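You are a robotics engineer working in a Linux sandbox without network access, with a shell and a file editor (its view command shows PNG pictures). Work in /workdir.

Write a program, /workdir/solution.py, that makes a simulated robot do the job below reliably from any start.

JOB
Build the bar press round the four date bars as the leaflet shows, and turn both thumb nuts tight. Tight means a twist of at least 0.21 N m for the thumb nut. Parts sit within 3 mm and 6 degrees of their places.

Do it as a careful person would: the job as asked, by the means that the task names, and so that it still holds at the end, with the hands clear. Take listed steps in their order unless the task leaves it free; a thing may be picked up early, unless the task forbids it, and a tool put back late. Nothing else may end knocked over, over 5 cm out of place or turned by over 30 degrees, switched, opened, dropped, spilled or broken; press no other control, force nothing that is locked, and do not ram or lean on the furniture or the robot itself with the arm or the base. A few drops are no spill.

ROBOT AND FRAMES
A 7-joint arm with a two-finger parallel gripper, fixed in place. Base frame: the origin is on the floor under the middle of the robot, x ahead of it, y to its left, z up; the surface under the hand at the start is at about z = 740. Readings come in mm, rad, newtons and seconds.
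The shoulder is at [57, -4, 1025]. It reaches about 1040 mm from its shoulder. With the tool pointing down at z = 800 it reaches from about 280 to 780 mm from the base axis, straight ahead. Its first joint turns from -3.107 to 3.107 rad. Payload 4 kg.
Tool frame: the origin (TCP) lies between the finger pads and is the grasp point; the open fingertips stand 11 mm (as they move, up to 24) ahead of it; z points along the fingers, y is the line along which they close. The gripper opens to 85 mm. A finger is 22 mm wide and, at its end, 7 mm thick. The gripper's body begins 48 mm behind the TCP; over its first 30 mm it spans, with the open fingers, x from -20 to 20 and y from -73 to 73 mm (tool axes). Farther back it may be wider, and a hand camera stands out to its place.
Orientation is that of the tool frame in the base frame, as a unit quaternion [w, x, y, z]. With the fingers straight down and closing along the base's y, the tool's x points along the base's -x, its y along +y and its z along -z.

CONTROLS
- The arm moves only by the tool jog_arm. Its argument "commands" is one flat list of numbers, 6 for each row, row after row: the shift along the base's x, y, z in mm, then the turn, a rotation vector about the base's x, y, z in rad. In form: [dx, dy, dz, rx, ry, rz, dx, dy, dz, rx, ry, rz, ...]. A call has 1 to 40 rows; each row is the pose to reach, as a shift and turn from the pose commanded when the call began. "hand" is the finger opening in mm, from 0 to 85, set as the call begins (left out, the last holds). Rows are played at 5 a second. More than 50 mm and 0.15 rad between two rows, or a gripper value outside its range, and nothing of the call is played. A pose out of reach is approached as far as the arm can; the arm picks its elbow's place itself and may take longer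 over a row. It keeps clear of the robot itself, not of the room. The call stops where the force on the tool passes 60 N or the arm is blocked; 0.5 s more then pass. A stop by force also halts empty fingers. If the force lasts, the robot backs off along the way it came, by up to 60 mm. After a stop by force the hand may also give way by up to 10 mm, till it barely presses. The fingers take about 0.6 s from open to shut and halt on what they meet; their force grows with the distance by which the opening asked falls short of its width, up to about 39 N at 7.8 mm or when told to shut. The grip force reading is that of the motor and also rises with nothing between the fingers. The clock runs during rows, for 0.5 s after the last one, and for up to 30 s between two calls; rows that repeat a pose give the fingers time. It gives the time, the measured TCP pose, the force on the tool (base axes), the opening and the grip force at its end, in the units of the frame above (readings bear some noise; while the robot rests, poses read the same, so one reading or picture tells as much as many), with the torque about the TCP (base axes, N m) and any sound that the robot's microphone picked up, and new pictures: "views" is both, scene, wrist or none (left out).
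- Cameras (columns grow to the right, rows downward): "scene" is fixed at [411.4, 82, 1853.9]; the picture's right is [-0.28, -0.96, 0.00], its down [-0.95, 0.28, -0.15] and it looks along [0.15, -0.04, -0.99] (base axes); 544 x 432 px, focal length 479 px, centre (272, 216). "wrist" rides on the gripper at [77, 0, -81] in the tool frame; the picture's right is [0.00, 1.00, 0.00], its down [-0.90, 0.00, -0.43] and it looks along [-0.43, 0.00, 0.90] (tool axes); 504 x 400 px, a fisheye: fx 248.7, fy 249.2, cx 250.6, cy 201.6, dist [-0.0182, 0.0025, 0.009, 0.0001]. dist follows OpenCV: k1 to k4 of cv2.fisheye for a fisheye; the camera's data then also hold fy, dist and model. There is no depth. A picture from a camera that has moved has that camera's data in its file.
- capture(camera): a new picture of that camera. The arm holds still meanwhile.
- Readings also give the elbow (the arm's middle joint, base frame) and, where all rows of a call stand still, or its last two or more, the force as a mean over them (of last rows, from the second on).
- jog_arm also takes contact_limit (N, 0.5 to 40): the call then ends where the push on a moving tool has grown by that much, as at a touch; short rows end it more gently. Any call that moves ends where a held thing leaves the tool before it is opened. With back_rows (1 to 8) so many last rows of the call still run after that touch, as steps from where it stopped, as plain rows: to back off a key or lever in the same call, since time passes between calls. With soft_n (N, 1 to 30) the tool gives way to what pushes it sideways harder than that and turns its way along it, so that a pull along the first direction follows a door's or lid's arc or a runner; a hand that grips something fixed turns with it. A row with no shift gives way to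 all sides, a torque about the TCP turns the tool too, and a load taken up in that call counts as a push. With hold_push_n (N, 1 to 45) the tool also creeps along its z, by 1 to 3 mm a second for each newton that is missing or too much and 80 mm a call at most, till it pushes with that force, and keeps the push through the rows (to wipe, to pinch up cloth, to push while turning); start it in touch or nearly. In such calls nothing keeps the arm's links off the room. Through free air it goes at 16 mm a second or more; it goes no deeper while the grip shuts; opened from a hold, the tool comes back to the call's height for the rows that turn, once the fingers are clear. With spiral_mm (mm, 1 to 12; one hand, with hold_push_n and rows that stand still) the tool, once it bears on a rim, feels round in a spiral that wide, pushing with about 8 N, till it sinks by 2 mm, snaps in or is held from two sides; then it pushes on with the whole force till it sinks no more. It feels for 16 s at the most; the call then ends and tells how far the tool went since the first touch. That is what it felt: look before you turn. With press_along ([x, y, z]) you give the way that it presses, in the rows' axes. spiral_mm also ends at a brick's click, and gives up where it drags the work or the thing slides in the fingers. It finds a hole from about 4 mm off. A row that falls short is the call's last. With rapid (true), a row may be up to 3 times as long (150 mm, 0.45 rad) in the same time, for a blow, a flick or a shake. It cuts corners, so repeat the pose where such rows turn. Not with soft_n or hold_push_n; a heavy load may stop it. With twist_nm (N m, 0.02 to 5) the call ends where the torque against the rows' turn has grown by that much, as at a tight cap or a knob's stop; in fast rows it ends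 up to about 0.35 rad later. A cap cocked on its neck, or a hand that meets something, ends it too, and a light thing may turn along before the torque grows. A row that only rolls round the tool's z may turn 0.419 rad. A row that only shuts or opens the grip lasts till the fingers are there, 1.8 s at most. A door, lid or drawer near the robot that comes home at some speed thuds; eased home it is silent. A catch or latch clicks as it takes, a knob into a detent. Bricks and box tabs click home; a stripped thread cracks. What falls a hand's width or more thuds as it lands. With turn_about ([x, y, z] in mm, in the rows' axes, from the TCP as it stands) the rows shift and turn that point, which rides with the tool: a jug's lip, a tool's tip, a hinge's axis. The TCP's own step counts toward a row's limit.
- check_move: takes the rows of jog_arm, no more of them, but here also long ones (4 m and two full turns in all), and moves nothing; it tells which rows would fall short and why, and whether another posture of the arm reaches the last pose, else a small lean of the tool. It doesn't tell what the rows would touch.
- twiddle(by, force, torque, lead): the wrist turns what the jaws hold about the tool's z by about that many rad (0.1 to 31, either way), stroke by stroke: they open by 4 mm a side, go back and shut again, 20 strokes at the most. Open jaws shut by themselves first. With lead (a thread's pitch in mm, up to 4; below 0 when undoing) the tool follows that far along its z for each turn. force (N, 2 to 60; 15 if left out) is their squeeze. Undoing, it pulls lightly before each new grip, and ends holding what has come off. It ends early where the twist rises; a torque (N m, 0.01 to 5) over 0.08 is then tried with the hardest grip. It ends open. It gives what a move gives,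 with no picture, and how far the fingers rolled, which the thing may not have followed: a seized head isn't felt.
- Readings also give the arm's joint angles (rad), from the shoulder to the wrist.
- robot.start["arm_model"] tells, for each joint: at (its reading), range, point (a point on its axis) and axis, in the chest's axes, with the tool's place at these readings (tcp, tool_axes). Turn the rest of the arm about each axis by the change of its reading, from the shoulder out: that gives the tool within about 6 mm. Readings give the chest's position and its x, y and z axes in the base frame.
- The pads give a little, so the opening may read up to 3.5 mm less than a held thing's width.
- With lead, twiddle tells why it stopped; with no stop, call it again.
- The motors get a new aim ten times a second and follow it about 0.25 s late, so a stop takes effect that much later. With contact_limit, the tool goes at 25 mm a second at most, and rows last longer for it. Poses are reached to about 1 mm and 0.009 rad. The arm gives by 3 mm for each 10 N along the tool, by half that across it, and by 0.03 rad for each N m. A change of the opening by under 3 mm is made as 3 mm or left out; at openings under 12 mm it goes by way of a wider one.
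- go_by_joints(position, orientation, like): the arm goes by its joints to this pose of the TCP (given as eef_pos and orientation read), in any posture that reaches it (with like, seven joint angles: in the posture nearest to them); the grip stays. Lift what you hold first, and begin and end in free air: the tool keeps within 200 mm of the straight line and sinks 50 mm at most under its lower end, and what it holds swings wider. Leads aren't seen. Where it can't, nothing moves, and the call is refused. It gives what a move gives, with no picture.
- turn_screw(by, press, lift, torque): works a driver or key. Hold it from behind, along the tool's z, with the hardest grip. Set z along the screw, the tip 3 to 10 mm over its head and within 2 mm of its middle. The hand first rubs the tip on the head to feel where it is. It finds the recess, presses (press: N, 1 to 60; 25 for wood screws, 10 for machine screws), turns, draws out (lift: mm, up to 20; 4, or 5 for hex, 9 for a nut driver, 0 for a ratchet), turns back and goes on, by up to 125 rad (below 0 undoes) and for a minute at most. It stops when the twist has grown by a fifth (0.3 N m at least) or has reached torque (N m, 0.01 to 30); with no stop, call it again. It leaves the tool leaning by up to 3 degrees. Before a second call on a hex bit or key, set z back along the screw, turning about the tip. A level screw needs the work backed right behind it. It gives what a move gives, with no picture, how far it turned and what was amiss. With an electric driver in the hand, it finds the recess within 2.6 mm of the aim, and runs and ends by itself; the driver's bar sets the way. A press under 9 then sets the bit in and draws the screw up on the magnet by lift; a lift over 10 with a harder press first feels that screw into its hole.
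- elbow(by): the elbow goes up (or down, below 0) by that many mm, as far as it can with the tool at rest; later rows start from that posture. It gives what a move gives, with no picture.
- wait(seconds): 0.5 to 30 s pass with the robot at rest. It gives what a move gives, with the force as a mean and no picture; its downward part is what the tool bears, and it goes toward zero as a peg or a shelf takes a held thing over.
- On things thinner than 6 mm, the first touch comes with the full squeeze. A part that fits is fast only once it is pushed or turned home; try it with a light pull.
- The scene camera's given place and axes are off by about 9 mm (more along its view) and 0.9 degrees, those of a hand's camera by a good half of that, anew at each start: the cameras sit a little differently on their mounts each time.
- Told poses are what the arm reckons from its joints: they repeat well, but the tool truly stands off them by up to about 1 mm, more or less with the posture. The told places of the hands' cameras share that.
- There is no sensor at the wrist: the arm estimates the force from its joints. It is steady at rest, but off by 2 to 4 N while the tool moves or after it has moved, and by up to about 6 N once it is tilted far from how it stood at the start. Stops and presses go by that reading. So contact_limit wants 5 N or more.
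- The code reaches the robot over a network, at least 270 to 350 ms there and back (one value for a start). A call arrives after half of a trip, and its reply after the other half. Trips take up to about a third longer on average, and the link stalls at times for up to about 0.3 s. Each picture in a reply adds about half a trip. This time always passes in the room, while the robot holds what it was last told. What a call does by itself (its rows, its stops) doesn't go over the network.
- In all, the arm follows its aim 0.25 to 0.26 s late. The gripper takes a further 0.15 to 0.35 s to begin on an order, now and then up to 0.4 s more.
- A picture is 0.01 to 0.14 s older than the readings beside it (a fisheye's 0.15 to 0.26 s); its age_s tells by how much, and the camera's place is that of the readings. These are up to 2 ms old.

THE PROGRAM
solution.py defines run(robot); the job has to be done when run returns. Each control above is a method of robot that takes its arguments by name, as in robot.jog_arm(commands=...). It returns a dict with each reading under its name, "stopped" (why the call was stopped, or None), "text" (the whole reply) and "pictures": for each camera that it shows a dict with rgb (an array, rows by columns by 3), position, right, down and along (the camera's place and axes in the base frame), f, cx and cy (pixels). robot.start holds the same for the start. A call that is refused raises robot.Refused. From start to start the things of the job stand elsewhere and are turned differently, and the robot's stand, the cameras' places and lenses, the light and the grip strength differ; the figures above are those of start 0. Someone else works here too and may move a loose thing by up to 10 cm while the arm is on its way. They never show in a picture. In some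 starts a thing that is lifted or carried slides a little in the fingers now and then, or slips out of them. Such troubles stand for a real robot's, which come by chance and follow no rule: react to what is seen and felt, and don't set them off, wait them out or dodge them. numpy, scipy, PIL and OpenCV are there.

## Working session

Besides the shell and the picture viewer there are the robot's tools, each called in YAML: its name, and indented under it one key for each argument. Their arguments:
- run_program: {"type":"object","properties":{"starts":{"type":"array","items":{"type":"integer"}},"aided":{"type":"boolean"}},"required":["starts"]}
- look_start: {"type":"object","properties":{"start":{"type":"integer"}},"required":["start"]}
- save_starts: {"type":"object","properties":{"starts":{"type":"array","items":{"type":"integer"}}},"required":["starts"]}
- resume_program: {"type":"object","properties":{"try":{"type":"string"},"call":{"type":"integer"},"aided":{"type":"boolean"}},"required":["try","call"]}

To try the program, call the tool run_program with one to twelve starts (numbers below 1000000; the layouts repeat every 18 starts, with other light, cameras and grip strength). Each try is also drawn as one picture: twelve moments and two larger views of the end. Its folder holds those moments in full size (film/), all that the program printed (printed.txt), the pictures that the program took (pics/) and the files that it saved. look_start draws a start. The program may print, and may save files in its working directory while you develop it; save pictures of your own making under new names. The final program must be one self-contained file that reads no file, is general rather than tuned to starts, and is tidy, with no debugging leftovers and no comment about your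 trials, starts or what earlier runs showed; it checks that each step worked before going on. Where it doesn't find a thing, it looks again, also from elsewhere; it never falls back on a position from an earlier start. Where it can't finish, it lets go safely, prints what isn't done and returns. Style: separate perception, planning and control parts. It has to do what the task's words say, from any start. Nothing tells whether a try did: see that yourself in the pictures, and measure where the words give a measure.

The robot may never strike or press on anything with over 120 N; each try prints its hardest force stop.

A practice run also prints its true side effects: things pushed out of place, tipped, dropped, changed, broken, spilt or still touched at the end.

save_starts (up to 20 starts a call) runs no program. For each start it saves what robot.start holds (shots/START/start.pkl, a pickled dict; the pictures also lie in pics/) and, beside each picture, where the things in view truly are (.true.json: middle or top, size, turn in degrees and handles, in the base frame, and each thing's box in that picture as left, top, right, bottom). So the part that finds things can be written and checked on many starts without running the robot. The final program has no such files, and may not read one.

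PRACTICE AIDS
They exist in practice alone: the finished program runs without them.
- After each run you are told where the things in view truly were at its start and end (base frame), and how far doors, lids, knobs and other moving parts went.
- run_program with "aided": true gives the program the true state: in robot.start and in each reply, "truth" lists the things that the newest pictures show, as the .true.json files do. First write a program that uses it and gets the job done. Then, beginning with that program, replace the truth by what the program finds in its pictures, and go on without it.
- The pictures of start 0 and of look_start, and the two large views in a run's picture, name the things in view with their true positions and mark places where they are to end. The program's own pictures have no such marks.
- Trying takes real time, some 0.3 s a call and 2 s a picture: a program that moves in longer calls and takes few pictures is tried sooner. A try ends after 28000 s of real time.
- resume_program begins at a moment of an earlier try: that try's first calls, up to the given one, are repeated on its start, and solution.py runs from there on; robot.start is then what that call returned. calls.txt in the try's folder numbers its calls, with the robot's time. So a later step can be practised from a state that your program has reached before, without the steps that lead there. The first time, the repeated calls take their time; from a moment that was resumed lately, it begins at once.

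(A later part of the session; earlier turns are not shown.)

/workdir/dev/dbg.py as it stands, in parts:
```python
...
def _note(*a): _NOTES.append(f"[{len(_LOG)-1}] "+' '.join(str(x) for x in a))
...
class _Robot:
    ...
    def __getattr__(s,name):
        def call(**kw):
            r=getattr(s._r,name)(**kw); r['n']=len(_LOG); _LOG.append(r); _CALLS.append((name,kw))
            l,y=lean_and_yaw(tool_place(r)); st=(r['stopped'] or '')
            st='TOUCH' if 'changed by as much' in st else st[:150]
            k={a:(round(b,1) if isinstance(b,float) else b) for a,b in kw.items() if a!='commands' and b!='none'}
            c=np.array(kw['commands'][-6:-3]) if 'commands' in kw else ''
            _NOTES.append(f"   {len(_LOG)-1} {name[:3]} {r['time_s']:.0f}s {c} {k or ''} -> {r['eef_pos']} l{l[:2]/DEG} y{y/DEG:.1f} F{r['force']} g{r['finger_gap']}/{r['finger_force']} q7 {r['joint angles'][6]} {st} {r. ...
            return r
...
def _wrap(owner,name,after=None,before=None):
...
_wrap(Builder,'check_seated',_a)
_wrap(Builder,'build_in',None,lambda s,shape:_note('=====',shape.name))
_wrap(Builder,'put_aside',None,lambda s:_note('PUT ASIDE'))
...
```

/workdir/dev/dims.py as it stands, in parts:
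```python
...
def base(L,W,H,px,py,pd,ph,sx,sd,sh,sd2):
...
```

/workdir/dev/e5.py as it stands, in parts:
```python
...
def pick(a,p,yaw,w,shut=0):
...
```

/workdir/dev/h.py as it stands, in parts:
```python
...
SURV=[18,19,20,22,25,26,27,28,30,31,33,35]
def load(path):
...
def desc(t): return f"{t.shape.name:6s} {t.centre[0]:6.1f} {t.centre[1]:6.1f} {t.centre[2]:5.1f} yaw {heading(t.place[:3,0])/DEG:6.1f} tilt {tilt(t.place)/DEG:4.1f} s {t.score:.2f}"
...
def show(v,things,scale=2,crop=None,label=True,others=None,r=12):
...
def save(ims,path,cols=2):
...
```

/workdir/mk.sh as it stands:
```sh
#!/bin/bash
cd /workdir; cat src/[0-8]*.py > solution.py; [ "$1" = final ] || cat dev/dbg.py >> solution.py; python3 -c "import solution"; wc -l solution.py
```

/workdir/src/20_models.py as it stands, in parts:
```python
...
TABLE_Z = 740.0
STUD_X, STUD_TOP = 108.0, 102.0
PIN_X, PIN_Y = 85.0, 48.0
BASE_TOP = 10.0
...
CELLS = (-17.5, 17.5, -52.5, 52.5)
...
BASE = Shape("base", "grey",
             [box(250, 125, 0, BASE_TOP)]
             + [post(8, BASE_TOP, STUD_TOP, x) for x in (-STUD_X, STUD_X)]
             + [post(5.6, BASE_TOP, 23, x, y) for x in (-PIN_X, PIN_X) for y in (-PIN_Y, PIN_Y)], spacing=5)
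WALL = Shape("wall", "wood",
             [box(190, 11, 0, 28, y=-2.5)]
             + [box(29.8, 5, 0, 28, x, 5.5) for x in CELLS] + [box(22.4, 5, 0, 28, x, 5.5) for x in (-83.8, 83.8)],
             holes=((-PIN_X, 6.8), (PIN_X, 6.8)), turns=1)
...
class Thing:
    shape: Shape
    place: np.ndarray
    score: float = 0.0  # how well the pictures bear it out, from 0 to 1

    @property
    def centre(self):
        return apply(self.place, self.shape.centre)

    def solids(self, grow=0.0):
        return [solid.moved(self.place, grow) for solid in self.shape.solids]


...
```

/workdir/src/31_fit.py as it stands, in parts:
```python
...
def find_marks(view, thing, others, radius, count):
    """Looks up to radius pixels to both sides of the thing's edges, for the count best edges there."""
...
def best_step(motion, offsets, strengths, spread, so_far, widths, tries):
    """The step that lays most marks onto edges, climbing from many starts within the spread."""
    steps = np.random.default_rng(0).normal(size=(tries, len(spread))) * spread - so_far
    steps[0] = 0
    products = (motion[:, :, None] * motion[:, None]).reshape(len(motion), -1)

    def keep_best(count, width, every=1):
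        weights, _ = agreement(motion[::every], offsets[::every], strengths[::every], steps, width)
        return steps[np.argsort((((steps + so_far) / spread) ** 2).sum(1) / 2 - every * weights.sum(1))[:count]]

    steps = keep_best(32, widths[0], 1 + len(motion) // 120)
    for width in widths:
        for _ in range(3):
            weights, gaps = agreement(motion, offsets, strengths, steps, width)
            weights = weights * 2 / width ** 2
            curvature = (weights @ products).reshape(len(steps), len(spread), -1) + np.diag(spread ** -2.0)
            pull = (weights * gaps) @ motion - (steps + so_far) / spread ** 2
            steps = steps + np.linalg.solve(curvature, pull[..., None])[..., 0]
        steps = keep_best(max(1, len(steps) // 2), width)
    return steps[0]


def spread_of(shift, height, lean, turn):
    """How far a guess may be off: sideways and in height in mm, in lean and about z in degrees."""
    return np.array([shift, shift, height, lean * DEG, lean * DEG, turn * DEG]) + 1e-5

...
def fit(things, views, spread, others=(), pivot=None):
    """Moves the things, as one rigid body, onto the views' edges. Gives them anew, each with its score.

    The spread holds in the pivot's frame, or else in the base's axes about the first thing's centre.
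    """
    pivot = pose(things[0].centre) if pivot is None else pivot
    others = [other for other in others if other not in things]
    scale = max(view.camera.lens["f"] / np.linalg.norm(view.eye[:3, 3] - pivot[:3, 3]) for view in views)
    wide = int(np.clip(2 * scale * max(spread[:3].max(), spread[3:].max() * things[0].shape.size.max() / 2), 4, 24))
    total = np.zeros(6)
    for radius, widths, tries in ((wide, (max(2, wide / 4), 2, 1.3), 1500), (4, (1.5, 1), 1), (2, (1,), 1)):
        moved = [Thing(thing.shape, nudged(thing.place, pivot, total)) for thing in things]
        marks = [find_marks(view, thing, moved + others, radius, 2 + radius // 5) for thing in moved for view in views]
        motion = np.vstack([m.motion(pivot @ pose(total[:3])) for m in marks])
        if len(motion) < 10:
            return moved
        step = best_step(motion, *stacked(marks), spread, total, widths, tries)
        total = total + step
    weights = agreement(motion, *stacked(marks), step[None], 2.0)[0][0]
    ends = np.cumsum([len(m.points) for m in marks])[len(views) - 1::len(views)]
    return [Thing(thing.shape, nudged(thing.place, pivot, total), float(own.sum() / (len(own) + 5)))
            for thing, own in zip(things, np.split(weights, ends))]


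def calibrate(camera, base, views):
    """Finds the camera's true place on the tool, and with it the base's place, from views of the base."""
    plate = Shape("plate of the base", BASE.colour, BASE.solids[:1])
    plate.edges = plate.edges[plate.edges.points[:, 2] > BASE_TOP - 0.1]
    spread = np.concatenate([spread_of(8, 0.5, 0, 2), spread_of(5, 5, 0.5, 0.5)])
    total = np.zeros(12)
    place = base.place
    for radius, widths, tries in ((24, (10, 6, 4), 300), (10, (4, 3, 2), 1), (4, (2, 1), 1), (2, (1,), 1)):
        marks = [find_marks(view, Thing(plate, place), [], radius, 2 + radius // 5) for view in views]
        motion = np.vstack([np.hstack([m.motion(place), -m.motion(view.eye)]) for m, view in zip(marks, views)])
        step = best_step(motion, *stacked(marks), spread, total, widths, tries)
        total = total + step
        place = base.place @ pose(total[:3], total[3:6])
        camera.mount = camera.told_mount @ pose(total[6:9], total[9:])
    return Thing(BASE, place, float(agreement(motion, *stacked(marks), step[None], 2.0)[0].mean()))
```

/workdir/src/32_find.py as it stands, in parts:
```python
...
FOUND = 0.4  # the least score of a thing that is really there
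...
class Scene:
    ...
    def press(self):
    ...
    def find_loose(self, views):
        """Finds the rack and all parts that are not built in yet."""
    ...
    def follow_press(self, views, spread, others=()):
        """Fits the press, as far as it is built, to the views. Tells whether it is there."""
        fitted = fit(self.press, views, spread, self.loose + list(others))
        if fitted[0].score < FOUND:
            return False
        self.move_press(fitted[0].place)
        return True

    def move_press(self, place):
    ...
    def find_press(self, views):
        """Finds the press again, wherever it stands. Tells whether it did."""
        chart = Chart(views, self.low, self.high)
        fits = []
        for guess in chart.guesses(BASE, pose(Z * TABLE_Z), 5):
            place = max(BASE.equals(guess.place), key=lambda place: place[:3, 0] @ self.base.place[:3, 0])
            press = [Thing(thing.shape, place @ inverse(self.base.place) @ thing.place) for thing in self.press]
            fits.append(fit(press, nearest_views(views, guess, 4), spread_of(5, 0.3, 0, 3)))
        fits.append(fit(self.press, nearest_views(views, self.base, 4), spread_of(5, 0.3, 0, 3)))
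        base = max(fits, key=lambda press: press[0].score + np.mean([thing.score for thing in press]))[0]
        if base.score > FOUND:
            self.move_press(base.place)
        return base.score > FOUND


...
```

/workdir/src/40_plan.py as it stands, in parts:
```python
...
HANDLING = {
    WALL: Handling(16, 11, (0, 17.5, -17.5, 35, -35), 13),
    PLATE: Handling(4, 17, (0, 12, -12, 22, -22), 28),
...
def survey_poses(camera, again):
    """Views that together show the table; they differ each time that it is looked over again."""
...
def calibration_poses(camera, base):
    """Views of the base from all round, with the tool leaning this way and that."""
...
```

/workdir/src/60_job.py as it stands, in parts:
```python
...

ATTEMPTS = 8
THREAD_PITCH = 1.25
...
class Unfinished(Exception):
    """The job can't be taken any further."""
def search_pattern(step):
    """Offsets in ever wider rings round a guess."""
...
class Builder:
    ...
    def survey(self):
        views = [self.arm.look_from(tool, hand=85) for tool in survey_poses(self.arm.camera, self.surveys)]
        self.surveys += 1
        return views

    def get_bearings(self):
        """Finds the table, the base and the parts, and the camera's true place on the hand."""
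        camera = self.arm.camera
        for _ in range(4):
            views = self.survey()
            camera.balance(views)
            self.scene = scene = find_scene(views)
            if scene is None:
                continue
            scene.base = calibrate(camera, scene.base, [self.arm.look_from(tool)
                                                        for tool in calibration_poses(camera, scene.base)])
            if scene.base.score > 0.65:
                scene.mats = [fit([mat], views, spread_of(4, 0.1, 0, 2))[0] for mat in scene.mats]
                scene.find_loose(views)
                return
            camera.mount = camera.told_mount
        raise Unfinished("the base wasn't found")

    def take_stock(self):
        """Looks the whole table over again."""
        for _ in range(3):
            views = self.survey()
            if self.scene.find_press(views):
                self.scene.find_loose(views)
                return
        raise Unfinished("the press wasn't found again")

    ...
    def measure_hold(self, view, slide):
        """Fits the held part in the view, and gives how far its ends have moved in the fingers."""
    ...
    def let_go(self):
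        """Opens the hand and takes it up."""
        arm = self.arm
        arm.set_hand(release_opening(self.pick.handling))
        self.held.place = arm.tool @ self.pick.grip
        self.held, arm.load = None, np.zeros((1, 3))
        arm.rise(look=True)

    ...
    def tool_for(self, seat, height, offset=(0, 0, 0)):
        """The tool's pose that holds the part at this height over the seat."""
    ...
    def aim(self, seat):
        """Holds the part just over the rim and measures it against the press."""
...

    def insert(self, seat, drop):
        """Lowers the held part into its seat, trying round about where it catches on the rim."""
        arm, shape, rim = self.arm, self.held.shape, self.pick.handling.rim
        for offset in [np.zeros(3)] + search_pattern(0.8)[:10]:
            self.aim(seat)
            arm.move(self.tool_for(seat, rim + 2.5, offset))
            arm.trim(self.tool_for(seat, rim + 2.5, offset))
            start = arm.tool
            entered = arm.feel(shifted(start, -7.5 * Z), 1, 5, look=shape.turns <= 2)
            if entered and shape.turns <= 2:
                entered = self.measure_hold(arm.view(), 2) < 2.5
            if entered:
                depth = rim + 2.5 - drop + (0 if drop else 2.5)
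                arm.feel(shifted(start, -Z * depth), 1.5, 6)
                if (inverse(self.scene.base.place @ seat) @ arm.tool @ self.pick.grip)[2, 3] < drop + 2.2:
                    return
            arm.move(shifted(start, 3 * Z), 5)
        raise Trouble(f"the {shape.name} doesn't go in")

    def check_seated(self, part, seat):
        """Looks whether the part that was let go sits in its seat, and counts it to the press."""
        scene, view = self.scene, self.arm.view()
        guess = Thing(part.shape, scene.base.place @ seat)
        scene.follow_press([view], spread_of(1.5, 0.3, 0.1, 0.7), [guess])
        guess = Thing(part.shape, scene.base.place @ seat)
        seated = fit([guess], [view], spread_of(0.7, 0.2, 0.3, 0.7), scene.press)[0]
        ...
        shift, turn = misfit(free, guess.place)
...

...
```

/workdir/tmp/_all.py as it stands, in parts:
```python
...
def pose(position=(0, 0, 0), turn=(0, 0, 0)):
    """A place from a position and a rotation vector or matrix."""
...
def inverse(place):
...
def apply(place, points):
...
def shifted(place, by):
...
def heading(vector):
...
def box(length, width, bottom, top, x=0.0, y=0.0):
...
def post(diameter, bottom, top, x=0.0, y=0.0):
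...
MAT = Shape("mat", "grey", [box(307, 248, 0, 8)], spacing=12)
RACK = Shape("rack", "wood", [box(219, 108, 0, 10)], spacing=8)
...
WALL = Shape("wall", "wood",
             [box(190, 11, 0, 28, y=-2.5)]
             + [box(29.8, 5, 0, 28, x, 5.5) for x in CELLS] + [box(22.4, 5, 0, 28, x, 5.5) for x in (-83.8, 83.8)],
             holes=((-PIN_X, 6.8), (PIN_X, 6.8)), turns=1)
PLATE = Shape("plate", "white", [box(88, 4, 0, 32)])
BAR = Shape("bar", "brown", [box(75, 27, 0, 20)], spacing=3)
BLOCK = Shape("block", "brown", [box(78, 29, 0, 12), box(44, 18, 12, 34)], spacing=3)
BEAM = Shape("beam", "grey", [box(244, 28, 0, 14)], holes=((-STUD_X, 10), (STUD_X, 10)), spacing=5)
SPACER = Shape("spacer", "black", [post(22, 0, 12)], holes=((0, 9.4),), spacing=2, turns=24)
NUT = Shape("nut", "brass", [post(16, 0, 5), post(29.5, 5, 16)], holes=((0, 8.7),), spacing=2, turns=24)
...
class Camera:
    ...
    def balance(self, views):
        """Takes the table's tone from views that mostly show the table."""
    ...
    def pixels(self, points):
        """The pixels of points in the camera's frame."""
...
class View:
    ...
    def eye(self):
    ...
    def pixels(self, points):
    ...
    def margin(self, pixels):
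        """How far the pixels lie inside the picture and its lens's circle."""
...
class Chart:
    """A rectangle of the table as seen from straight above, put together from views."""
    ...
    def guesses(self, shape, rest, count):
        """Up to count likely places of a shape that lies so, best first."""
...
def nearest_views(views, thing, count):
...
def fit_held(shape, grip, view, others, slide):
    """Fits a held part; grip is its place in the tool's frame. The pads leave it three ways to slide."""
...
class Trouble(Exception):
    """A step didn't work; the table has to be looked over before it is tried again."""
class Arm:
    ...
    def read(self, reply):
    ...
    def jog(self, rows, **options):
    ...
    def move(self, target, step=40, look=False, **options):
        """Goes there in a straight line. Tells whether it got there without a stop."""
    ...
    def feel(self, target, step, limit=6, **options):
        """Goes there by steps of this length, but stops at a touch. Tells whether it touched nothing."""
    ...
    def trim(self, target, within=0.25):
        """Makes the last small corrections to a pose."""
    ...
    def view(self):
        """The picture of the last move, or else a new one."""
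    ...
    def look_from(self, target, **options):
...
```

```bash
cd /workdir; python3 - <<'E'
import re
p='src/20_models.py'; s=open(p).read()
s=s.replace("[box(250, 125, 0, BASE_TOP)]","[box(249.1, 123.8, 0, BASE_TOP)]").replace("post(8, BASE_TOP, STUD_TOP, x)","post(7.6, BASE_TOP, STUD_TOP, x)").replace("post(5.6, BASE_TOP, 23, x, y)","post(5.3, BASE_TOP, 25, x, y)")
open(p,'w').write(s)
p='src/31_fit.py'; s=open(p).read()
s=s.replace("spread_of(8, 0.5, 0, 2), spread_of(5, 5, 0.5, 0.5)","spread_of(8, 0, 0, 2), spread_of(5, 5, 0.5, 0.5)")
s=s.replace("""    for radius, widths, tries in ((24, (10, 6, 4), 300), (10, (4, 3, 2), 1), (4, (2, 1), 1), (2, (1,), 1)):
        marks = [find_marks(view, Thing(plate, place), [], radius, 2 + radius // 5) for view in views]""","""    for shape, radius, widths, tries in ((plate, 24, (10, 6, 4), 300), (plate, 10, (4, 3, 2), 1),
                                         (BASE, 4, (2, 1), 1), (BASE, 2, (1,), 1)):
        marks = [find_marks(view, Thing(shape, place), [], radius, 2 + radius // 5) for view in views]""")
open(p,'w').write(s)
E
cd dev; cat > t12.py <<'E'
from h import *
ims=[]
for s in (25,19,18,33):
    cam,vs,L=load(f'/workdir/runs/011_start{s}/log.pkl')
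    sv,cv=(vs[1:7],vs[7:])
    cam.balance(sv); ch=Chart(sv,(300,-700),(950,700)); g=ch.guesses(BASE,pose(Z*TABLE_Z),1)[0]
    b=calibrate(cam,g,cv+nearest_views(sv,g,3)); print(desc(b),cam.mount[:3,3])
    c=[]
    for v in cv:
        for x in (-85,85):
            for y in (-48,48):
                p=apply(b.place,(x,y,18)); r=p-v.eye[:3,3]; u=v.pixels(p)
                if v.margin(u)>25 and u[1]<220: c.append((np.hypot(*r[:2])/(r@r),v,u))
    for _,v,u in sorted(c,key=lambda c:-c[0])[:4]:
        u=u.astype(int); ims.append(show(v,[b],8,(u[0]-18,u[1]-18,u[0]+18,u[1]+18),False,r=16))
save(ims,'/workdir/tmp/a.png',4)
E
python3 t12.py
```

```text
base    508.9   77.0 791.0 yaw   79.2 tilt  0.0 s 0.63 [ 73.54  -3.59 -75.84]
base    672.2   34.5 791.0 yaw  158.4 tilt  0.0 s 0.64 [ 79.5   -2.14 -78.7 ]
base    671.4   44.3 791.0 yaw  166.9 tilt  0.0 s 0.68 [ 82.88  -0.01 -84.07]
base    540.6  -61.9 791.0 yaw  110.6 tilt  0.0 s 0.66 [ 70.12   7.15 -75.82]
```

View /workdir/tmp/a.png

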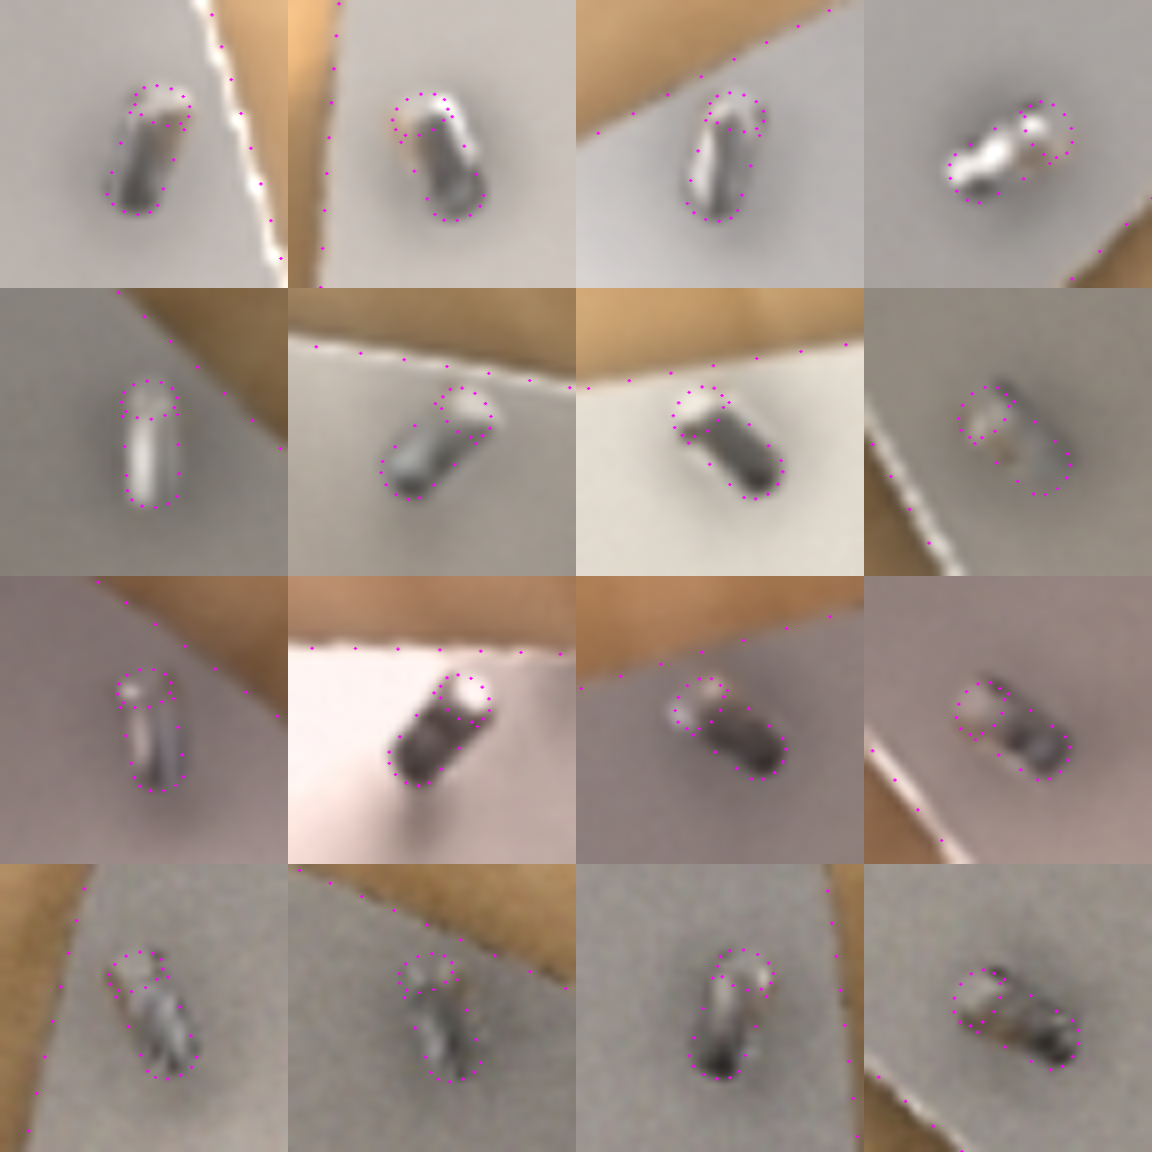

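```bash
cd /workdir/dev; cat >> h.py <<'E'

SH={s.name:s for s in (MAT,RACK,BASE,WALL,PLATE,BAR,BLOCK,BEAM,SPACER,NUT)}
def loadrun(d):
    d=glob.glob(f'/workdir/runs/{d}*')[0] if not d.startswith('/') else d
    cam,vs,L=load(d+'/log.pkl'); C,F,S=pickle.load(open(d+'/dbg.pkl','rb'))
    cam.mount=S['mount']; cam.wood=S['wood']; V={v.r['n']:v for v in vs}
    F=[(n,tag,ns,[Thing(SH[a],b,c) for a,b,c in th]) for n,tag,ns,th in F]
    return cam,V,L,C,F
E
cat > t13.py <<'E'
from h import *
cam,V,L,C,F=loadrun('012')
sv=[V[n] for n in range(2,10)]; cv=[V[n] for n in range(10,17)]
b=[f for f in F if f[1]=='survey'][0][3][3]; b=Thing(BASE,shifted(b.place,Z*(740-b.place[2,3])))
cam.mount=cam.told_mount; b=calibrate(cam,b,cv+nearest_views(sv,b,3)); print(desc(b),cam.mount[:3,3])
held=None; ims=[]
for n,tag,ns,th in F:
    if tag=='held': held=fit_held(th[0].shape,inverse(V[ns[0]].tool)@shifted(th[0].place,-2.3*Z),V[ns[0]],[],2); print(n,desc(held))
    if tag=='press':
        th=[Thing(t.shape,b.place@inverse(th[0].place)@t.place) for t in th]
        for sp in (spread_of(3,.3,.1,1.5),spread_of(3,.05,.02,1.5)):
            r=fit(th,[V[k] for k in ns],sp,[held] if n!=67 else []); print('    ',n,[desc(t) for t in r])
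        if n in (26,76): ims.append(show(V[ns[0]],r+[held],2))
save(ims,'/workdir/tmp/a.png',2)
E
python3 t13.py
```

```text
base    529.9    0.3 791.0 yaw   10.1 tilt  0.0 s 0.61 [ 72.16  -2.62 -86.7 ]
25 wall    538.5  -47.8 868.1 yaw   10.2 tilt  0.8 s 0.52
     25 ['base    529.7   -0.3 791.2 yaw   10.0 tilt  0.1 s 0.56']
     25 ['base    529.8   -0.0 791.0 yaw   10.0 tilt  0.0 s 0.56']
26 wall    538.5  -46.2 782.0 yaw   10.2 tilt  0.3 s 0.59
     26 ['base    530.5    0.2 791.5 yaw   10.3 tilt  0.1 s 0.62']
     26 ['base    530.4    0.7 791.0 yaw   10.0 tilt  0.0 s 0.57']
34 wall    539.1  -46.1 783.0 yaw   10.1 tilt  0.2 s 0.60
     34 ['base    530.1    0.5 791.4 yaw   10.2 tilt  0.1 s 0.61']
     34 ['base    530.1    1.0 791.0 yaw   10.0 tilt  0.0 s 0.57']
42 wall    538.9  -46.1 782.5 yaw   10.6 tilt  0.3 s 0.58
     42 ['base    530.1    1.1 791.1 yaw   10.0 tilt  0.1 s 0.56']
     42 ['base    530.1    1.2 791.0 yaw   10.0 tilt  0.0 s 0.56']
50 wall    539.3  -46.9 783.2 yaw   10.0 tilt  0.0 s 0.59
     50 ['base    530.3    0.8 791.0 yaw    9.9 tilt  0.1 s 0.50']
     50 ['base    530.4    1.0 791.0 yaw    9.9 tilt  0.0 s 0.51']
58 wall    538.9  -45.7 782.4 yaw   10.1 tilt  0.5 s 0.64
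     58 ['base    530.5    0.3 791.5 yaw   10.3 tilt  0.1 s 0.64']
     58 ['base    530.5    0.6 791.0 yaw   10.2 tilt  0.0 s 0.61']
64 wall    539.1  -46.7 770.8 yaw   10.1 tilt  0.5 s 0.57
     67 ['base    530.1   -0.4 791.5 yaw    9.9 tilt  0.1 s 0.60']
     67 ['base    530.1   -0.2 791.0 yaw   10.0 tilt  0.0 s 0.58']
76 wall    522.9   45.9 867.6 yaw -170.2 tilt  0.7 s 0.69
     76 ['base    530.3   -0.8 790.9 yaw   10.0 tilt  0.1 s 0.51', 'wall    539.0  -47.2 764.7 yaw   10.2 tilt  0.2 s 0.63']
     76 ['base    530.3   -0.7 791.0 yaw   10.0 tilt  0.0 s 0.50', 'wall    539.0  -47.1 764.8 yaw   10.2 tilt  0.2 s 0.63']
```

View /workdir/tmp/a.png

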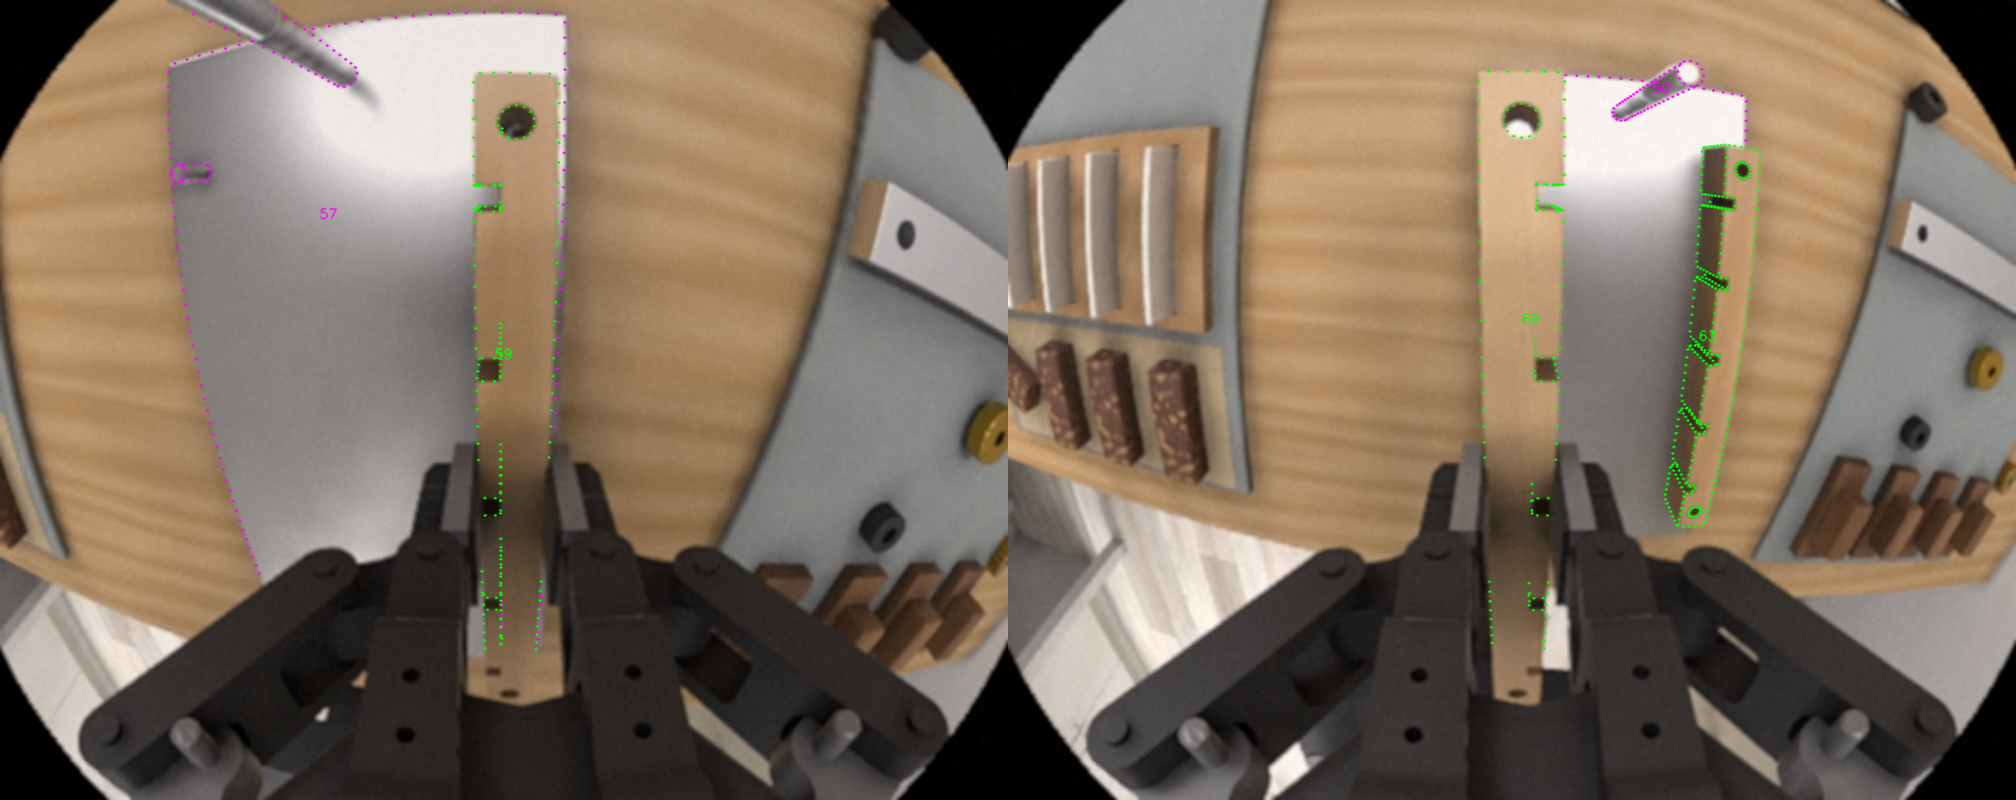

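```bash
cd /workdir; python3 - <<'E'
p='src/20_models.py'; s=open(p).read()
s=s.replace("[box(29.8, 5, 0, 28, x, 5.5) for x in CELLS] + [box(22.4, 5, 0, 28, x, 5.5) for x in (-83.8, 83.8)]","[box(29.8, 7, 0, 28, x, 4.5) for x in CELLS] + [box(22.4, 7, 0, 28, x, 4.5) for x in (-83.8, 83.8)]")
open(p,'w').write(s)
E
cd dev; cat > t14.py <<'E'
from h import *
# residual of base top edges vs viewing angle, with the pose fixed by pins+studs+edges
rows=[]
for s in [4]+SURV:
    if s in (26,30,35): continue
    cam,vs,L=load(f'/workdir/runs/011_start{s}/log.pkl' if s!=4 else '/workdir/runs/012_start4/log.pkl')
    sv,cv=(vs[1:7],vs[7:]) if s!=4 else (vs[1:9],vs[9:16])
    cam.balance(sv); ch=Chart(sv,(300,-700),(950,700)); g=ch.guesses(BASE,pose(Z*TABLE_Z),1)[0]
    b=calibrate(cam,g,cv+nearest_views(sv,g,3))
    for v in cv+nearest_views(sv,g,3):
        m=find_marks(v,b,[],3,1); loc=apply(inverse(b.place),m.points); eye=apply(inverse(b.place),v.eye[:3,3]); sl=m.slopes@b.place[:3,:3]
        for p,sv_,o,w in zip(loc,sl,m.offsets[:,0],m.strengths[:,0]):
            if w<.3: continue
            for ax,h in ((0,BASE.size[0]/2),(1,BASE.size[1]/2)):
                if abs(abs(p[ax])-h)<.01 and abs(abs(p[1-ax])-BASE.size[1-ax]/2)>1 and (abs(p[2]-10)<.01 or p[2]<.01):
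                    sg=np.sign(p[ax]); rows.append((s,ax,p[2],np.degrees(np.arctan2(sg*(eye[ax]-p[ax]),eye[2]-p[2])),h+sg*o/sv_[ax]))
R=np.array(rows)
for z in (10,0):
  for ax in (0,1):
    print('z',z,'ax',ax,end=': ')
    for a in range(-50,40,10):
        q=R[(abs(R[:,2]-z)<.1)&(R[:,1]==ax)&(R[:,3]>=a)&(R[:,3]<a+10),4]
        if len(q)>30: print(f'{a}:{np.median(q):.2f}±{1.48*np.median(abs(q-np.median(q))):.2f}',end=' ')
    print()
E
python3 t14.py
```

```text
z 10 ax 0: -50:124.49±0.46 -40:124.47±0.39 -30:124.44±0.43 -20:124.48±0.39 -10:124.49±0.42 0:123.12±1.23 20:124.71±0.25 
z 10 ax 1: -50:62.41±0.50 -40:62.06±0.54 -30:61.89±0.45 -20:61.89±0.44 -10:61.88±0.55 0:61.44±0.53 10:61.45±0.64 20:61.79±0.69 30:61.74±1.62 
z 0 ax 0: 0:123.85±0.81 20:120.64±0.27 
z 0 ax 1: 0:61.32±0.81 10:59.44±0.57 20:57.74±0.39 30:56.29±0.71 
```

```bash
cd /workdir; sed -n '/^   1[89] /,/^   44 /p' runs/012_start4/notes.txt | grep -v '^\[' | cut -c1-175
```

```text
   18 jog 72s [120.35  -0.65   5.54] {'views': 'wrist', 'hand': 60} -> [749.2, 304.6, 884.3] l[  4.8 -10.3] y-89.8 F[-0.9, 0.6, 0.7] g60.0/0.0 q7 0.963  
   19 jog 74s [-60.16  15.43  -4.47] {'hand': 34.0} -> [689.0, 320.3, 879.8] l[ 1.93 -2.44] y-90.5 F[0.0, -0.6, 0.5] g33.9/0.0 q7 0.895  
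   20 jog 78s [  0.04  -0.27 -65.5 ] {'views': 'wrist', 'contact_limit': 8} -> [688.9, 319.8, 814.0] l[0.  1.3] y-90.1 F[-1.8, 0.9, 0.0] g33.9/0.3 q7 0.944  
   21 jog 82s [  0.04   0.05 -28.62] {'contact_limit': 6} -> [689.0, 320.0, 785.5] l[ 0.24 -0.08] y-90.6 F[-1.4, 0.9, 0.2] g33.9/0.1 q7 0.878  
   22 jog 84s [0. 0. 0.] {'hand': 0.0} -> [689.0, 320.3, 785.8] l[ 0.32 -0.16] y-90.6 F[-1.7, 1.5, 0.2] g16.0/39.9 q7 0.878  
   23 jog 86s [ 0.  0. 20.]  -> [688.9, 320.0, 806.0] l[ 0.32 -0.16] y-90.6 F[-0.5, 1.4, -0.3] g16.0/39.8 q7 0.888  
   24 jog 88s [ 0.    0.   88.31]  -> [688.5, 320.2, 894.0] l[ 1.61 -2.44] y-90.6 F[0.7, 0.2, -0.2] g16.0/39.9 q7 0.904  
   25 jog 91s [-150.34 -367.2    -2.75] {'views': 'wrist'} -> [538.8, -47.0, 891.4] l[-0.47  0.07] y-169.8 F[0.8, 0.2, -0.1] g16.0/39.4 q7 -0.113  
   26 jog 96s [ -0.03   0.99 -85.75] {'views': 'wrist', 'contact_limit': 8} -> [538.7, -45.6, 805.4] l[-0.1  -0.12] y-169.9 F[-1.7, -0.3, 0.0] g16.0/40.2 q7 -0.18  
   27 jog 98s [ 1.06 -0.08 -2.59]  -> [539.5, -47.0, 803.0] l[0.57 0.05] y-169.9 F[-1.5, -0.4, -0.5] g16.0/39.8 q7 -0.168  
   28 jog 99s [ 0.26  1.32 -0.19]  -> [539.4, -46.5, 802.7] l[-0.21 -0.25] y-169.9 F[-2.3, -2.5, -1.0] g16.0/39.6 q7 -0.182  
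   29 jog 100s [0.36 0.82 0.11]  -> [539.3, -46.4, 802.6] l[-0.21 -0.25] y-169.9 F[-3.4, -3.6, -0.2] g16.0/39.7 q7 -0.183  
   30 jog 101s [0.46 0.72 0.21]  -> [539.4, -46.6, 802.6] l[ 0.01 -0.11] y-169.9 F[-3.9, -3.8, -0.4] g16.0/39.9 q7 -0.178  
   31 jog 102s [0.36 0.92 0.21]  -> [539.4, -46.5, 802.6] l[-0.1  -0.12] y-169.9 F[-4.2, -4.6, -2.0] g16.0/40.4 q7 -0.18  
   32 jog 104s [ 0.   0.  -7.5] {'views': 'wrist', 'contact_limit': 5} -> [539.5, -46.3, 801.7] l[-0.24  0.09] y-169.9 F[-0.8, 0.3, -0.9] g16.0/39.7 q7 -0.18 TOUCH 
   33 jog 106s [-0.1 -0.2  3.9]  -> [539.6, -46.2, 805.5] l[-0.12  0.1 ] y-169.9 F[0.0, 0.5, -2.1] g16.0/39.6 q7 -0.176  
   34 jog 107s [0.16 0.52 0.81] {'views': 'wrist', 'contact_limit': 8} -> [539.3, -45.8, 806.4] l[ 0.25 -0.21] y-169.9 F[0.3, 0.5, -2.7] g16.0/40.0 q7 -0.171  
   35 jog 109s [ 0.02 -0.02 -3.46]  -> [539.4, -46.4, 803.3] l[ 0.12 -0.1 ] y-169.9 F[-1.3, -1.0, -2.1] g16.0/39.7 q7 -0.173  
   36 jog 110s [-0.08  0.58 -0.36]  -> [539.5, -46.3, 803.4] l[ 0.01 -0.11] y-169.9 F[-2.7, -1.9, 0.3] g16.0/40.2 q7 -0.175  
   37 jog 111s [-0.18  0.48 -0.46]  -> [539.5, -46.2, 803.4] l[-0.1  -0.12] y-169.9 F[-1.5, -2.6, 0.1] g16.0/39.3 q7 -0.176  
   38 jog 112s [-0.18  0.38 -0.46]  -> [539.6, -46.5, 803.4] l[0.46 0.04] y-169.9 F[-1.7, -2.3, 2.0] g16.0/39.2 q7 -0.169  
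   39 jog 114s [-0.28  0.68 -0.46]  -> [539.5, -46.1, 803.3] l[-0.1  -0.12] y-169.9 F[-1.4, -4.3, 2.7] g16.0/39.8 q7 -0.178  
   40 jog 116s [ 0.   0.  -7.5] {'views': 'wrist', 'contact_limit': 5} -> [539.5, -45.7, 803.5] l[-0.33 -0.14] y-169.9 F[-0.3, -2.8, -0.4] g16.0/40.0 q7 -0.182 TOUCH 
   41 jog 117s [ 0.  -0.4  2.8]  -> [539.0, -43.8, 806.2] l[ 0.35 -0.08] y-169.9 F[-1.1, 0.4, -0.9] g16.0/39.4 q7 -0.171  
   42 jog 118s [ 0.32 -2.02  0.24] {'views': 'wrist', 'contact_limit': 8} -> [539.2, -45.8, 805.9] l[ 0.35 -0.08] y-169.4 F[0.0, 1.7, -0.7] g16.0/40.0 q7 -0.159  
   43 jog 120s [ 0.99  0.48 -2.99]  -> [540.1, -45.6, 803.9] l[0.23 0.02] y-169.9 F[-1.3, -0.8, -0.1] g16.0/39.6 q7 -0.169  
   44 jog 121s [ 0.09  0.28 -0.99]  -> [540.0, -45.7, 803.8] l[ 0.24 -0.09] y-169.9 F[-1.2, 0.0, 1.1] g16.0/40.1 q7 -0.168  
```

```bash
cd /workdir; python3 - <<'E'
def sub(p,*pairs):
    s=open(p).read()
    for a,b in pairs:
        assert s.count(a)==1,(p,a,s.count(a))
        s=s.replace(a,b)
    open(p,'w').write(s)
open('dev/ed.py','w').write('''def sub(p,*pairs):
    p='/workdir/'+p; s=open(p).read()
    for a,b in pairs:
        assert s.count(a)==1,(p,a,s.count(a))
        s=s.replace(a,b)
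    open(p,'w').write(s)
def cut(p,start,end,new):
    p='/workdir/'+p; s=open(p).read(); assert s.count(start)==1,(start,s.count(start))
    i=s.index(start); j=s.index(end,i+1) if end else len(s)
    open(p,'w').write(s[:i]+new+s[j:])
''')
sub('src/20_models.py',
 ("for y in (-PIN_Y, PIN_Y)], spacing=5)\n","for y in (-PIN_Y, PIN_Y)], spacing=5)\nBASE.edges = BASE.edges[BASE.edges.points[:, 2] > BASE_TOP - 0.1]  # its sides mirror the table\n"),
 ("    score: float = 0.0  # how well the pictures bear it out, from 0 to 1\n","    score: float = 0.0  # how well the pictures bear it out, from 0 to 1\n    seen: int = 0  # how many of its edge points they show\n"))
sub('src/31_fit.py',
 ("float(own.sum() / (len(own) + 5)))","float(own.sum() / (len(own) + 5)), len(own))"),
 ("def calibrate(","def joint_score(things):\n    return sum(thing.score * thing.seen for thing in things) / (sum(thing.seen for thing in things) + 5)\n\n\ndef calibrate("))
sub('src/32_find.py',
 ("""        fitted = fit(self.press, views, spread, self.loose + list(others))
        if fitted[0].score < FOUND:""","""        self.move_press(pose((*self.base.place[:2, 3], TABLE_Z), Z * heading(self.base.place[:3, 0])))
        fitted = fit(self.press, views, spread, self.loose + list(others))
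        if joint_score(fitted) < FOUND - 0.05:"""),
 ("""        base = max(fits, key=lambda press: press[0].score + np.mean([thing.score for thing in press]))[0]
        if base.score > FOUND:
            self.move_press(base.place)
        return base.score > FOUND""","""        best = max(fits, key=joint_score)
        if joint_score(best) < FOUND - 0.05:
            return False
        self.move_press(best[0].place)
        return True"""))
sub('src/40_plan.py',("-35), 13),","-35), 15),"))
sub('src/60_job.py',
 ("""        views = [self.arm.look_from(tool, hand=85) for tool in survey_poses(self.arm.camera, self.surveys)]
""","""        options = {} if self.held else {"hand": 85}
        views = [self.arm.look_from(tool, **options) for tool in survey_poses(self.arm.camera, self.surveys)]
"""),
 ("""            scene.base = calibrate(camera, scene.base, [self.arm.look_from(tool)
                                                        for tool in calibration_poses(camera, scene.base)])
            if scene.base.score > 0.65:""","""            round_base = [self.arm.look_from(tool) for tool in calibration_poses(camera, scene.base)]
            scene.base = calibrate(camera, scene.base, round_base + nearest_views(views, scene.base, 3))
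            if scene.base.score > 0.5:"""),
 ("""                self.scene.find_loose(views)
                return
        raise Unfinished("the press""","""                if not self.held:
                    self.scene.find_loose(views)
                return
        raise Unfinished("the press"""))
E
cat > /tmp/x.py <<'E'
import sys; sys.path.insert(0,'/workdir/dev')
from ed import *
cut('src/60_job.py','    def insert(self','    def check_seated','''    def height_over(self, seat):
        return (inverse(self.scene.base.place @ seat) @ self.arm.tool @ self.pick.grip)[2, 3]

    def insert(self, seat, drop):
        """Lowers the held part into its seat, trying round about where it catches on the rim."""
        arm, shape, rim = self.arm, self.held.shape, self.pick.handling.rim
        for offset in [np.zeros(3)] + search_pattern(0.8)[:10]:
            self.aim(seat)
            start = self.tool_for(seat, rim + 3.5, offset)
            arm.move(start)
            arm.trim(start)
            start = arm.tool
            entered = arm.feel(shifted(start, -9 * Z), 1, 8)
            if not entered and shape is not BAR:
                arm.jog([[0] * 6] * 2, hold_push_n=8, spiral_mm=3)
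                entered = self.height_over(seat) < rim - 3.5
            if entered and shape.turns <= 2:
                entered = self.measure_hold(arm.view(), 2) < 2.5
            if entered:
                arm.feel(shifted(arm.tool, -Z * (self.height_over(seat) - (drop or -3))), 1.5, 8)
                if self.height_over(seat) < drop + 2.2:
                    return
            arm.move(shifted(start, 2.5 * Z), 5)
        raise Trouble(f"the {shape.name} doesn't go in")

''')
cut('src/60_job.py','        self.aim(seat)\n        arm.move(self.tool_for(seat, rim + 2.5, 2.0 * X))','        self.held, arm.load = None, np.zeros((1, 3))\n        for _ in range(8)','''        for _ in range(3):
            self.aim(seat)
            start = self.tool_for(seat, rim + 3.5)
            arm.move(start)
            arm.trim(start)
            arm.feel(shifted(start, -9 * Z), 0.5, 6)
            arm.jog([[0] * 6] * 2, hold_push_n=8, spiral_mm=3)
            if self.height_over(seat) < rim - 1.3:
                break
            arm.move(shifted(start, 2.5 * Z), 5)
        else:
            raise Trouble("the nut doesn't go onto the stud")
''')
sub('dev/dbg.py',("st='TOUCH' if 'changed by as much' in st else st[:150]","st='TOUCH' if 'changed by as much' in st else st[:250]"),
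 ("_wrap(Builder,'build_in'","_wrap(Builder,'height_over',lambda r,s,seat:_note('height %.1f'%r,(inverse(s.scene.base.place@seat)@s.arm.tool@s.pick.grip)[:2,3]))\n_wrap(Builder,'build_in'"))
sub('src/60_job.py',("ATTEMPTS = 8","ATTEMPTS = 4"))
E
python3 /tmp/x.py; ./mk.sh
```

```text
1668 solution.py
```

run_program:
  starts: [4,5,7]
  aided: true

```text
start 4: the program ran to its end; ended at 467 s after 173 calls; force stops 0; side effects: none; picture: runs/013_start4/film.png
truly, at the start (base frame, mm): press base middle [530.0, 0.0, 791.0], turned 10.0 degrees; grooved wall middle [641.0, 320.0, 762.0], turned -90.0 degrees; grooved wall middle [688.0, 320.0, 762.0], turned 90.0 degrees; parting plate middle [558.0, 408.0, 764.0], turned -90.0 degrees; parting plate middle [558.0, 364.0, 764.0], turned -90.0 degrees; parting plate middle [558.0, 320.0, 764.0], turned -90.0 degrees; parting plate middle [558.0, 276.0, 764.0], turned -90.0 degrees; parting plate middle [558.0, 232.0, 764.0], turned -90.0 degrees; date bar middle [456.0, 420.0, 758.0], turned -31.0 degrees; pressing block middle [448.0, -183.0, 765.0], turned -90.0 degrees; date bar middle [445.0, 348.0, 758.0], turned -90.0 degrees; pressing block middle [448.0, -241.0, 765.0], turned -90.0 degrees; date bar middle [445.0, 292.0, 758.0], turned -90.0 degrees; pressing block middle [448.0, -299.0, 765.0], turned -90.0 degrees; date bar middle [445.0, 236.0, 758.0], turned -90.0 degrees; pressing block middle [448.0, -357.0, 765.0], turned -90.0 degrees
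truly, at the end (base frame, mm): press base middle [530.0, 0.0, 791.0], turned 10.0 degrees; grooved wall middle [522.0, 47.0, 765.0], turned -170.0 degrees; grooved wall middle [539.0, -47.0, 765.0], turned 10.0 degrees; parting plate middle [559.0, 232.0, 764.0], turned -90.0 degrees; parting plate middle [462.0, -13.0, 767.0], turned -170.0 degrees; parting plate middle [565.0, 6.0, 767.0], turned -170.0 degrees; parting plate middle [531.0, 0.0, 767.0], turned -170.0 degrees; parting plate middle [496.0, -7.0, 767.0], turned -170.0 degrees; date bar middle [456.0, 420.0, 758.0], turned -30.0 degrees; pressing block middle [448.0, -183.0, 765.0], turned -90.0 degrees; date bar middle [445.0, 348.0, 758.0], turned -90.0 degrees; pressing block middle [448.0, -241.0, 765.0], turned -90.0 degrees; date bar middle [445.0, 292.0, 758.0], turned -90.0 degrees; pressing block middle [448.0, -299.0, 765.0], turned -90.0 degrees; date bar middle [445.0, 236.0, 758.0], turned -90.0 degrees; pressing block middle [448.0, -357.0, 765.0], turned -90.0 degrees
the press was moved; looking again
Not finished: the press wasn't found again
calls 174 pics 88 robot s 466.4 real 491 cpu 33

start 5: the program ran to its end; ended at 547 s after 178 calls; force stops 0; side effects: none; picture: runs/013_start5/film.png
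truly, at the start (base frame, mm): press base middle [574.0, 21.0, 791.0], turned 172.0 degrees; grooved wall middle [691.0, 320.0, 762.0], turned -90.0 degrees; grooved wall middle [735.0, 280.0, 762.0], turned -92.0 degrees; parting plate middle [608.0, 408.0, 764.0], turned -90.0 degrees; parting plate middle [608.0, 364.0, 764.0], turned -90.0 degrees; parting plate middle [608.0, 320.0, 764.0], turned -90.0 degrees; parting plate middle [608.0, 276.0, 764.0], turned -90.0 degrees; parting plate middle [608.0, 232.0, 764.0], turned -90.0 degrees; date bar middle [495.0, 404.0, 758.0], turned -90.0 degrees; pressing block middle [503.0, -187.0, 765.0], turned -91.0 degrees; date bar middle [495.0, 348.0, 758.0], turned -90.0 degrees; pressing block middle [484.0, -248.0, 765.0], turned 70.0 degrees; date bar middle [475.0, 302.0, 758.0], turned 87.0 degrees; pressing block middle [501.0, -303.0, 765.0], turned -91.0 degrees; date bar middle [495.0, 236.0, 758.0], turned -90.0 degrees; pressing block middle [538.0, -380.0, 765.0], turned -34.0 degrees
truly, at the end (base frame, mm): press base middle [574.0, 21.0, 791.0], turned 172.0 degrees; grooved wall middle [581.0, 69.0, 765.0], turned 172.0 degrees; grooved wall middle [567.0, -26.0, 765.0], turned -9.0 degrees; parting plate middle [608.0, 408.0, 764.0], turned -90.0 degrees; parting plate middle [505.0, 32.0, 767.0], turned -8.0 degrees; parting plate middle [609.0, 16.0, 767.0], turned -8.0 degrees; parting plate middle [574.0, 22.0, 767.0], turned -8.0 degrees; parting plate middle [540.0, 27.0, 767.0], turned -8.0 degrees; date bar middle [495.0, 404.0, 758.0], turned -90.0 degrees; pressing block middle [503.0, -187.0, 765.0], turned -91.0 degrees; date bar middle [495.0, 348.0, 758.0], turned -90.0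 degrees; pressing block middle [484.0, -248.0, 765.0], turned 70.0 degrees; date bar middle [475.0, 302.0, 758.0], turned 87.0 degrees; pressing block middle [501.0, -303.0, 765.0], turned -91.0 degrees; date bar middle [495.0, 236.0, 758.0], turned -90.0 degrees; pressing block middle [538.0, -380.0, 765.0], turned -34.0 degrees
the plate doesn't sit in its place; looking again
there is no way to take the plate; looking again
there is no way to take the plate; looking again
Not finished: the press wasn't found again
calls 179 pics 104 robot s 546.8 real 613 cpu 102

start 7: the program ran to its end; ended at 620 s after 253 calls; force stops 0; side effects: press plate is still touched; picture: runs/013_start7/film.png
truly, at the start (base frame, mm): press base middle [509.0, 77.0, 791.0], turned -101.0 degrees; grooved wall middle [637.0, 367.0, 762.0], turned -91.0 degrees; grooved wall middle [684.0, 367.0, 762.0], turned 89.0 degrees; parting plate middle [555.0, 456.0, 764.0], turned -91.0 degrees; parting plate middle [555.0, 412.0, 764.0], turned -91.0 degrees; parting plate middle [554.0, 368.0, 764.0], turned -91.0 degrees; parting plate middle [554.0, 324.0, 764.0], turned -91.0 degrees; parting plate middle [553.0, 280.0, 764.0], turned -91.0 degrees; date bar middle [502.0, 508.0, 754.0], turned 89.0 degrees; pressing block middle [389.0, -142.0, 764.0], turned 85.0 degrees; date bar middle [627.0, 501.0, 756.0], turned 76.0 degrees; pressing block middle [453.0, -235.0, 765.0], turned 168.0 degrees; date bar middle [441.0, 342.0, 758.0], turned -91.0 degrees; pressing block middle [389.0, -332.0, 764.0], turned 111.0 degrees; date bar middle [440.0, 286.0, 758.0], turned -91.0 degrees; pressing block middle [483.0, -330.0, 765.0], turned -42.0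 degrees
truly, at the end (base frame, mm): press base middle [509.0, 77.0, 791.0], turned -101.0 degrees; grooved wall middle [461.0, 86.0, 765.0], turned -100.0 degrees; grooved wall middle [556.0, 69.0, 765.0], turned 79.0 degrees; parting plate middle [555.0, 456.0, 764.0], turned -91.0 degrees; parting plate middle [555.0, 412.0, 764.0], turned -91.0 degrees; parting plate middle [554.0, 368.0, 764.0], turned -91.0 degrees; parting plate middle [382.0, -149.0, 949.0], turned -90.0 degrees; parting plate middle [559.0, 280.0, 769.0], turned -90.0 degrees; date bar middle [502.0, 508.0, 754.0], turned 89.0 degrees; pressing block middle [389.0, -142.0, 764.0], turned 85.0 degrees; date bar middle [627.0, 501.0, 756.0], turned 76.0 degrees; pressing block middle [453.0, -235.0, 765.0], turned 168.0 degrees; date bar middle [441.0, 342.0, 758.0], turned -91.0 degrees; pressing block middle [389.0, -332.0, 764.0], turned 111.0 degrees; date bar middle [440.0, 286.0, 758.0], turned -91.0 degrees; pressing block middle [483.0, -330.0, 765.0], turned -42.0 degrees
the wall was moved; looking again
the plate doesn't go in; looking again
Not finished: the press wasn't found again
calls 254 pics 129 robot s 619.3 real 760 cpu 57
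```

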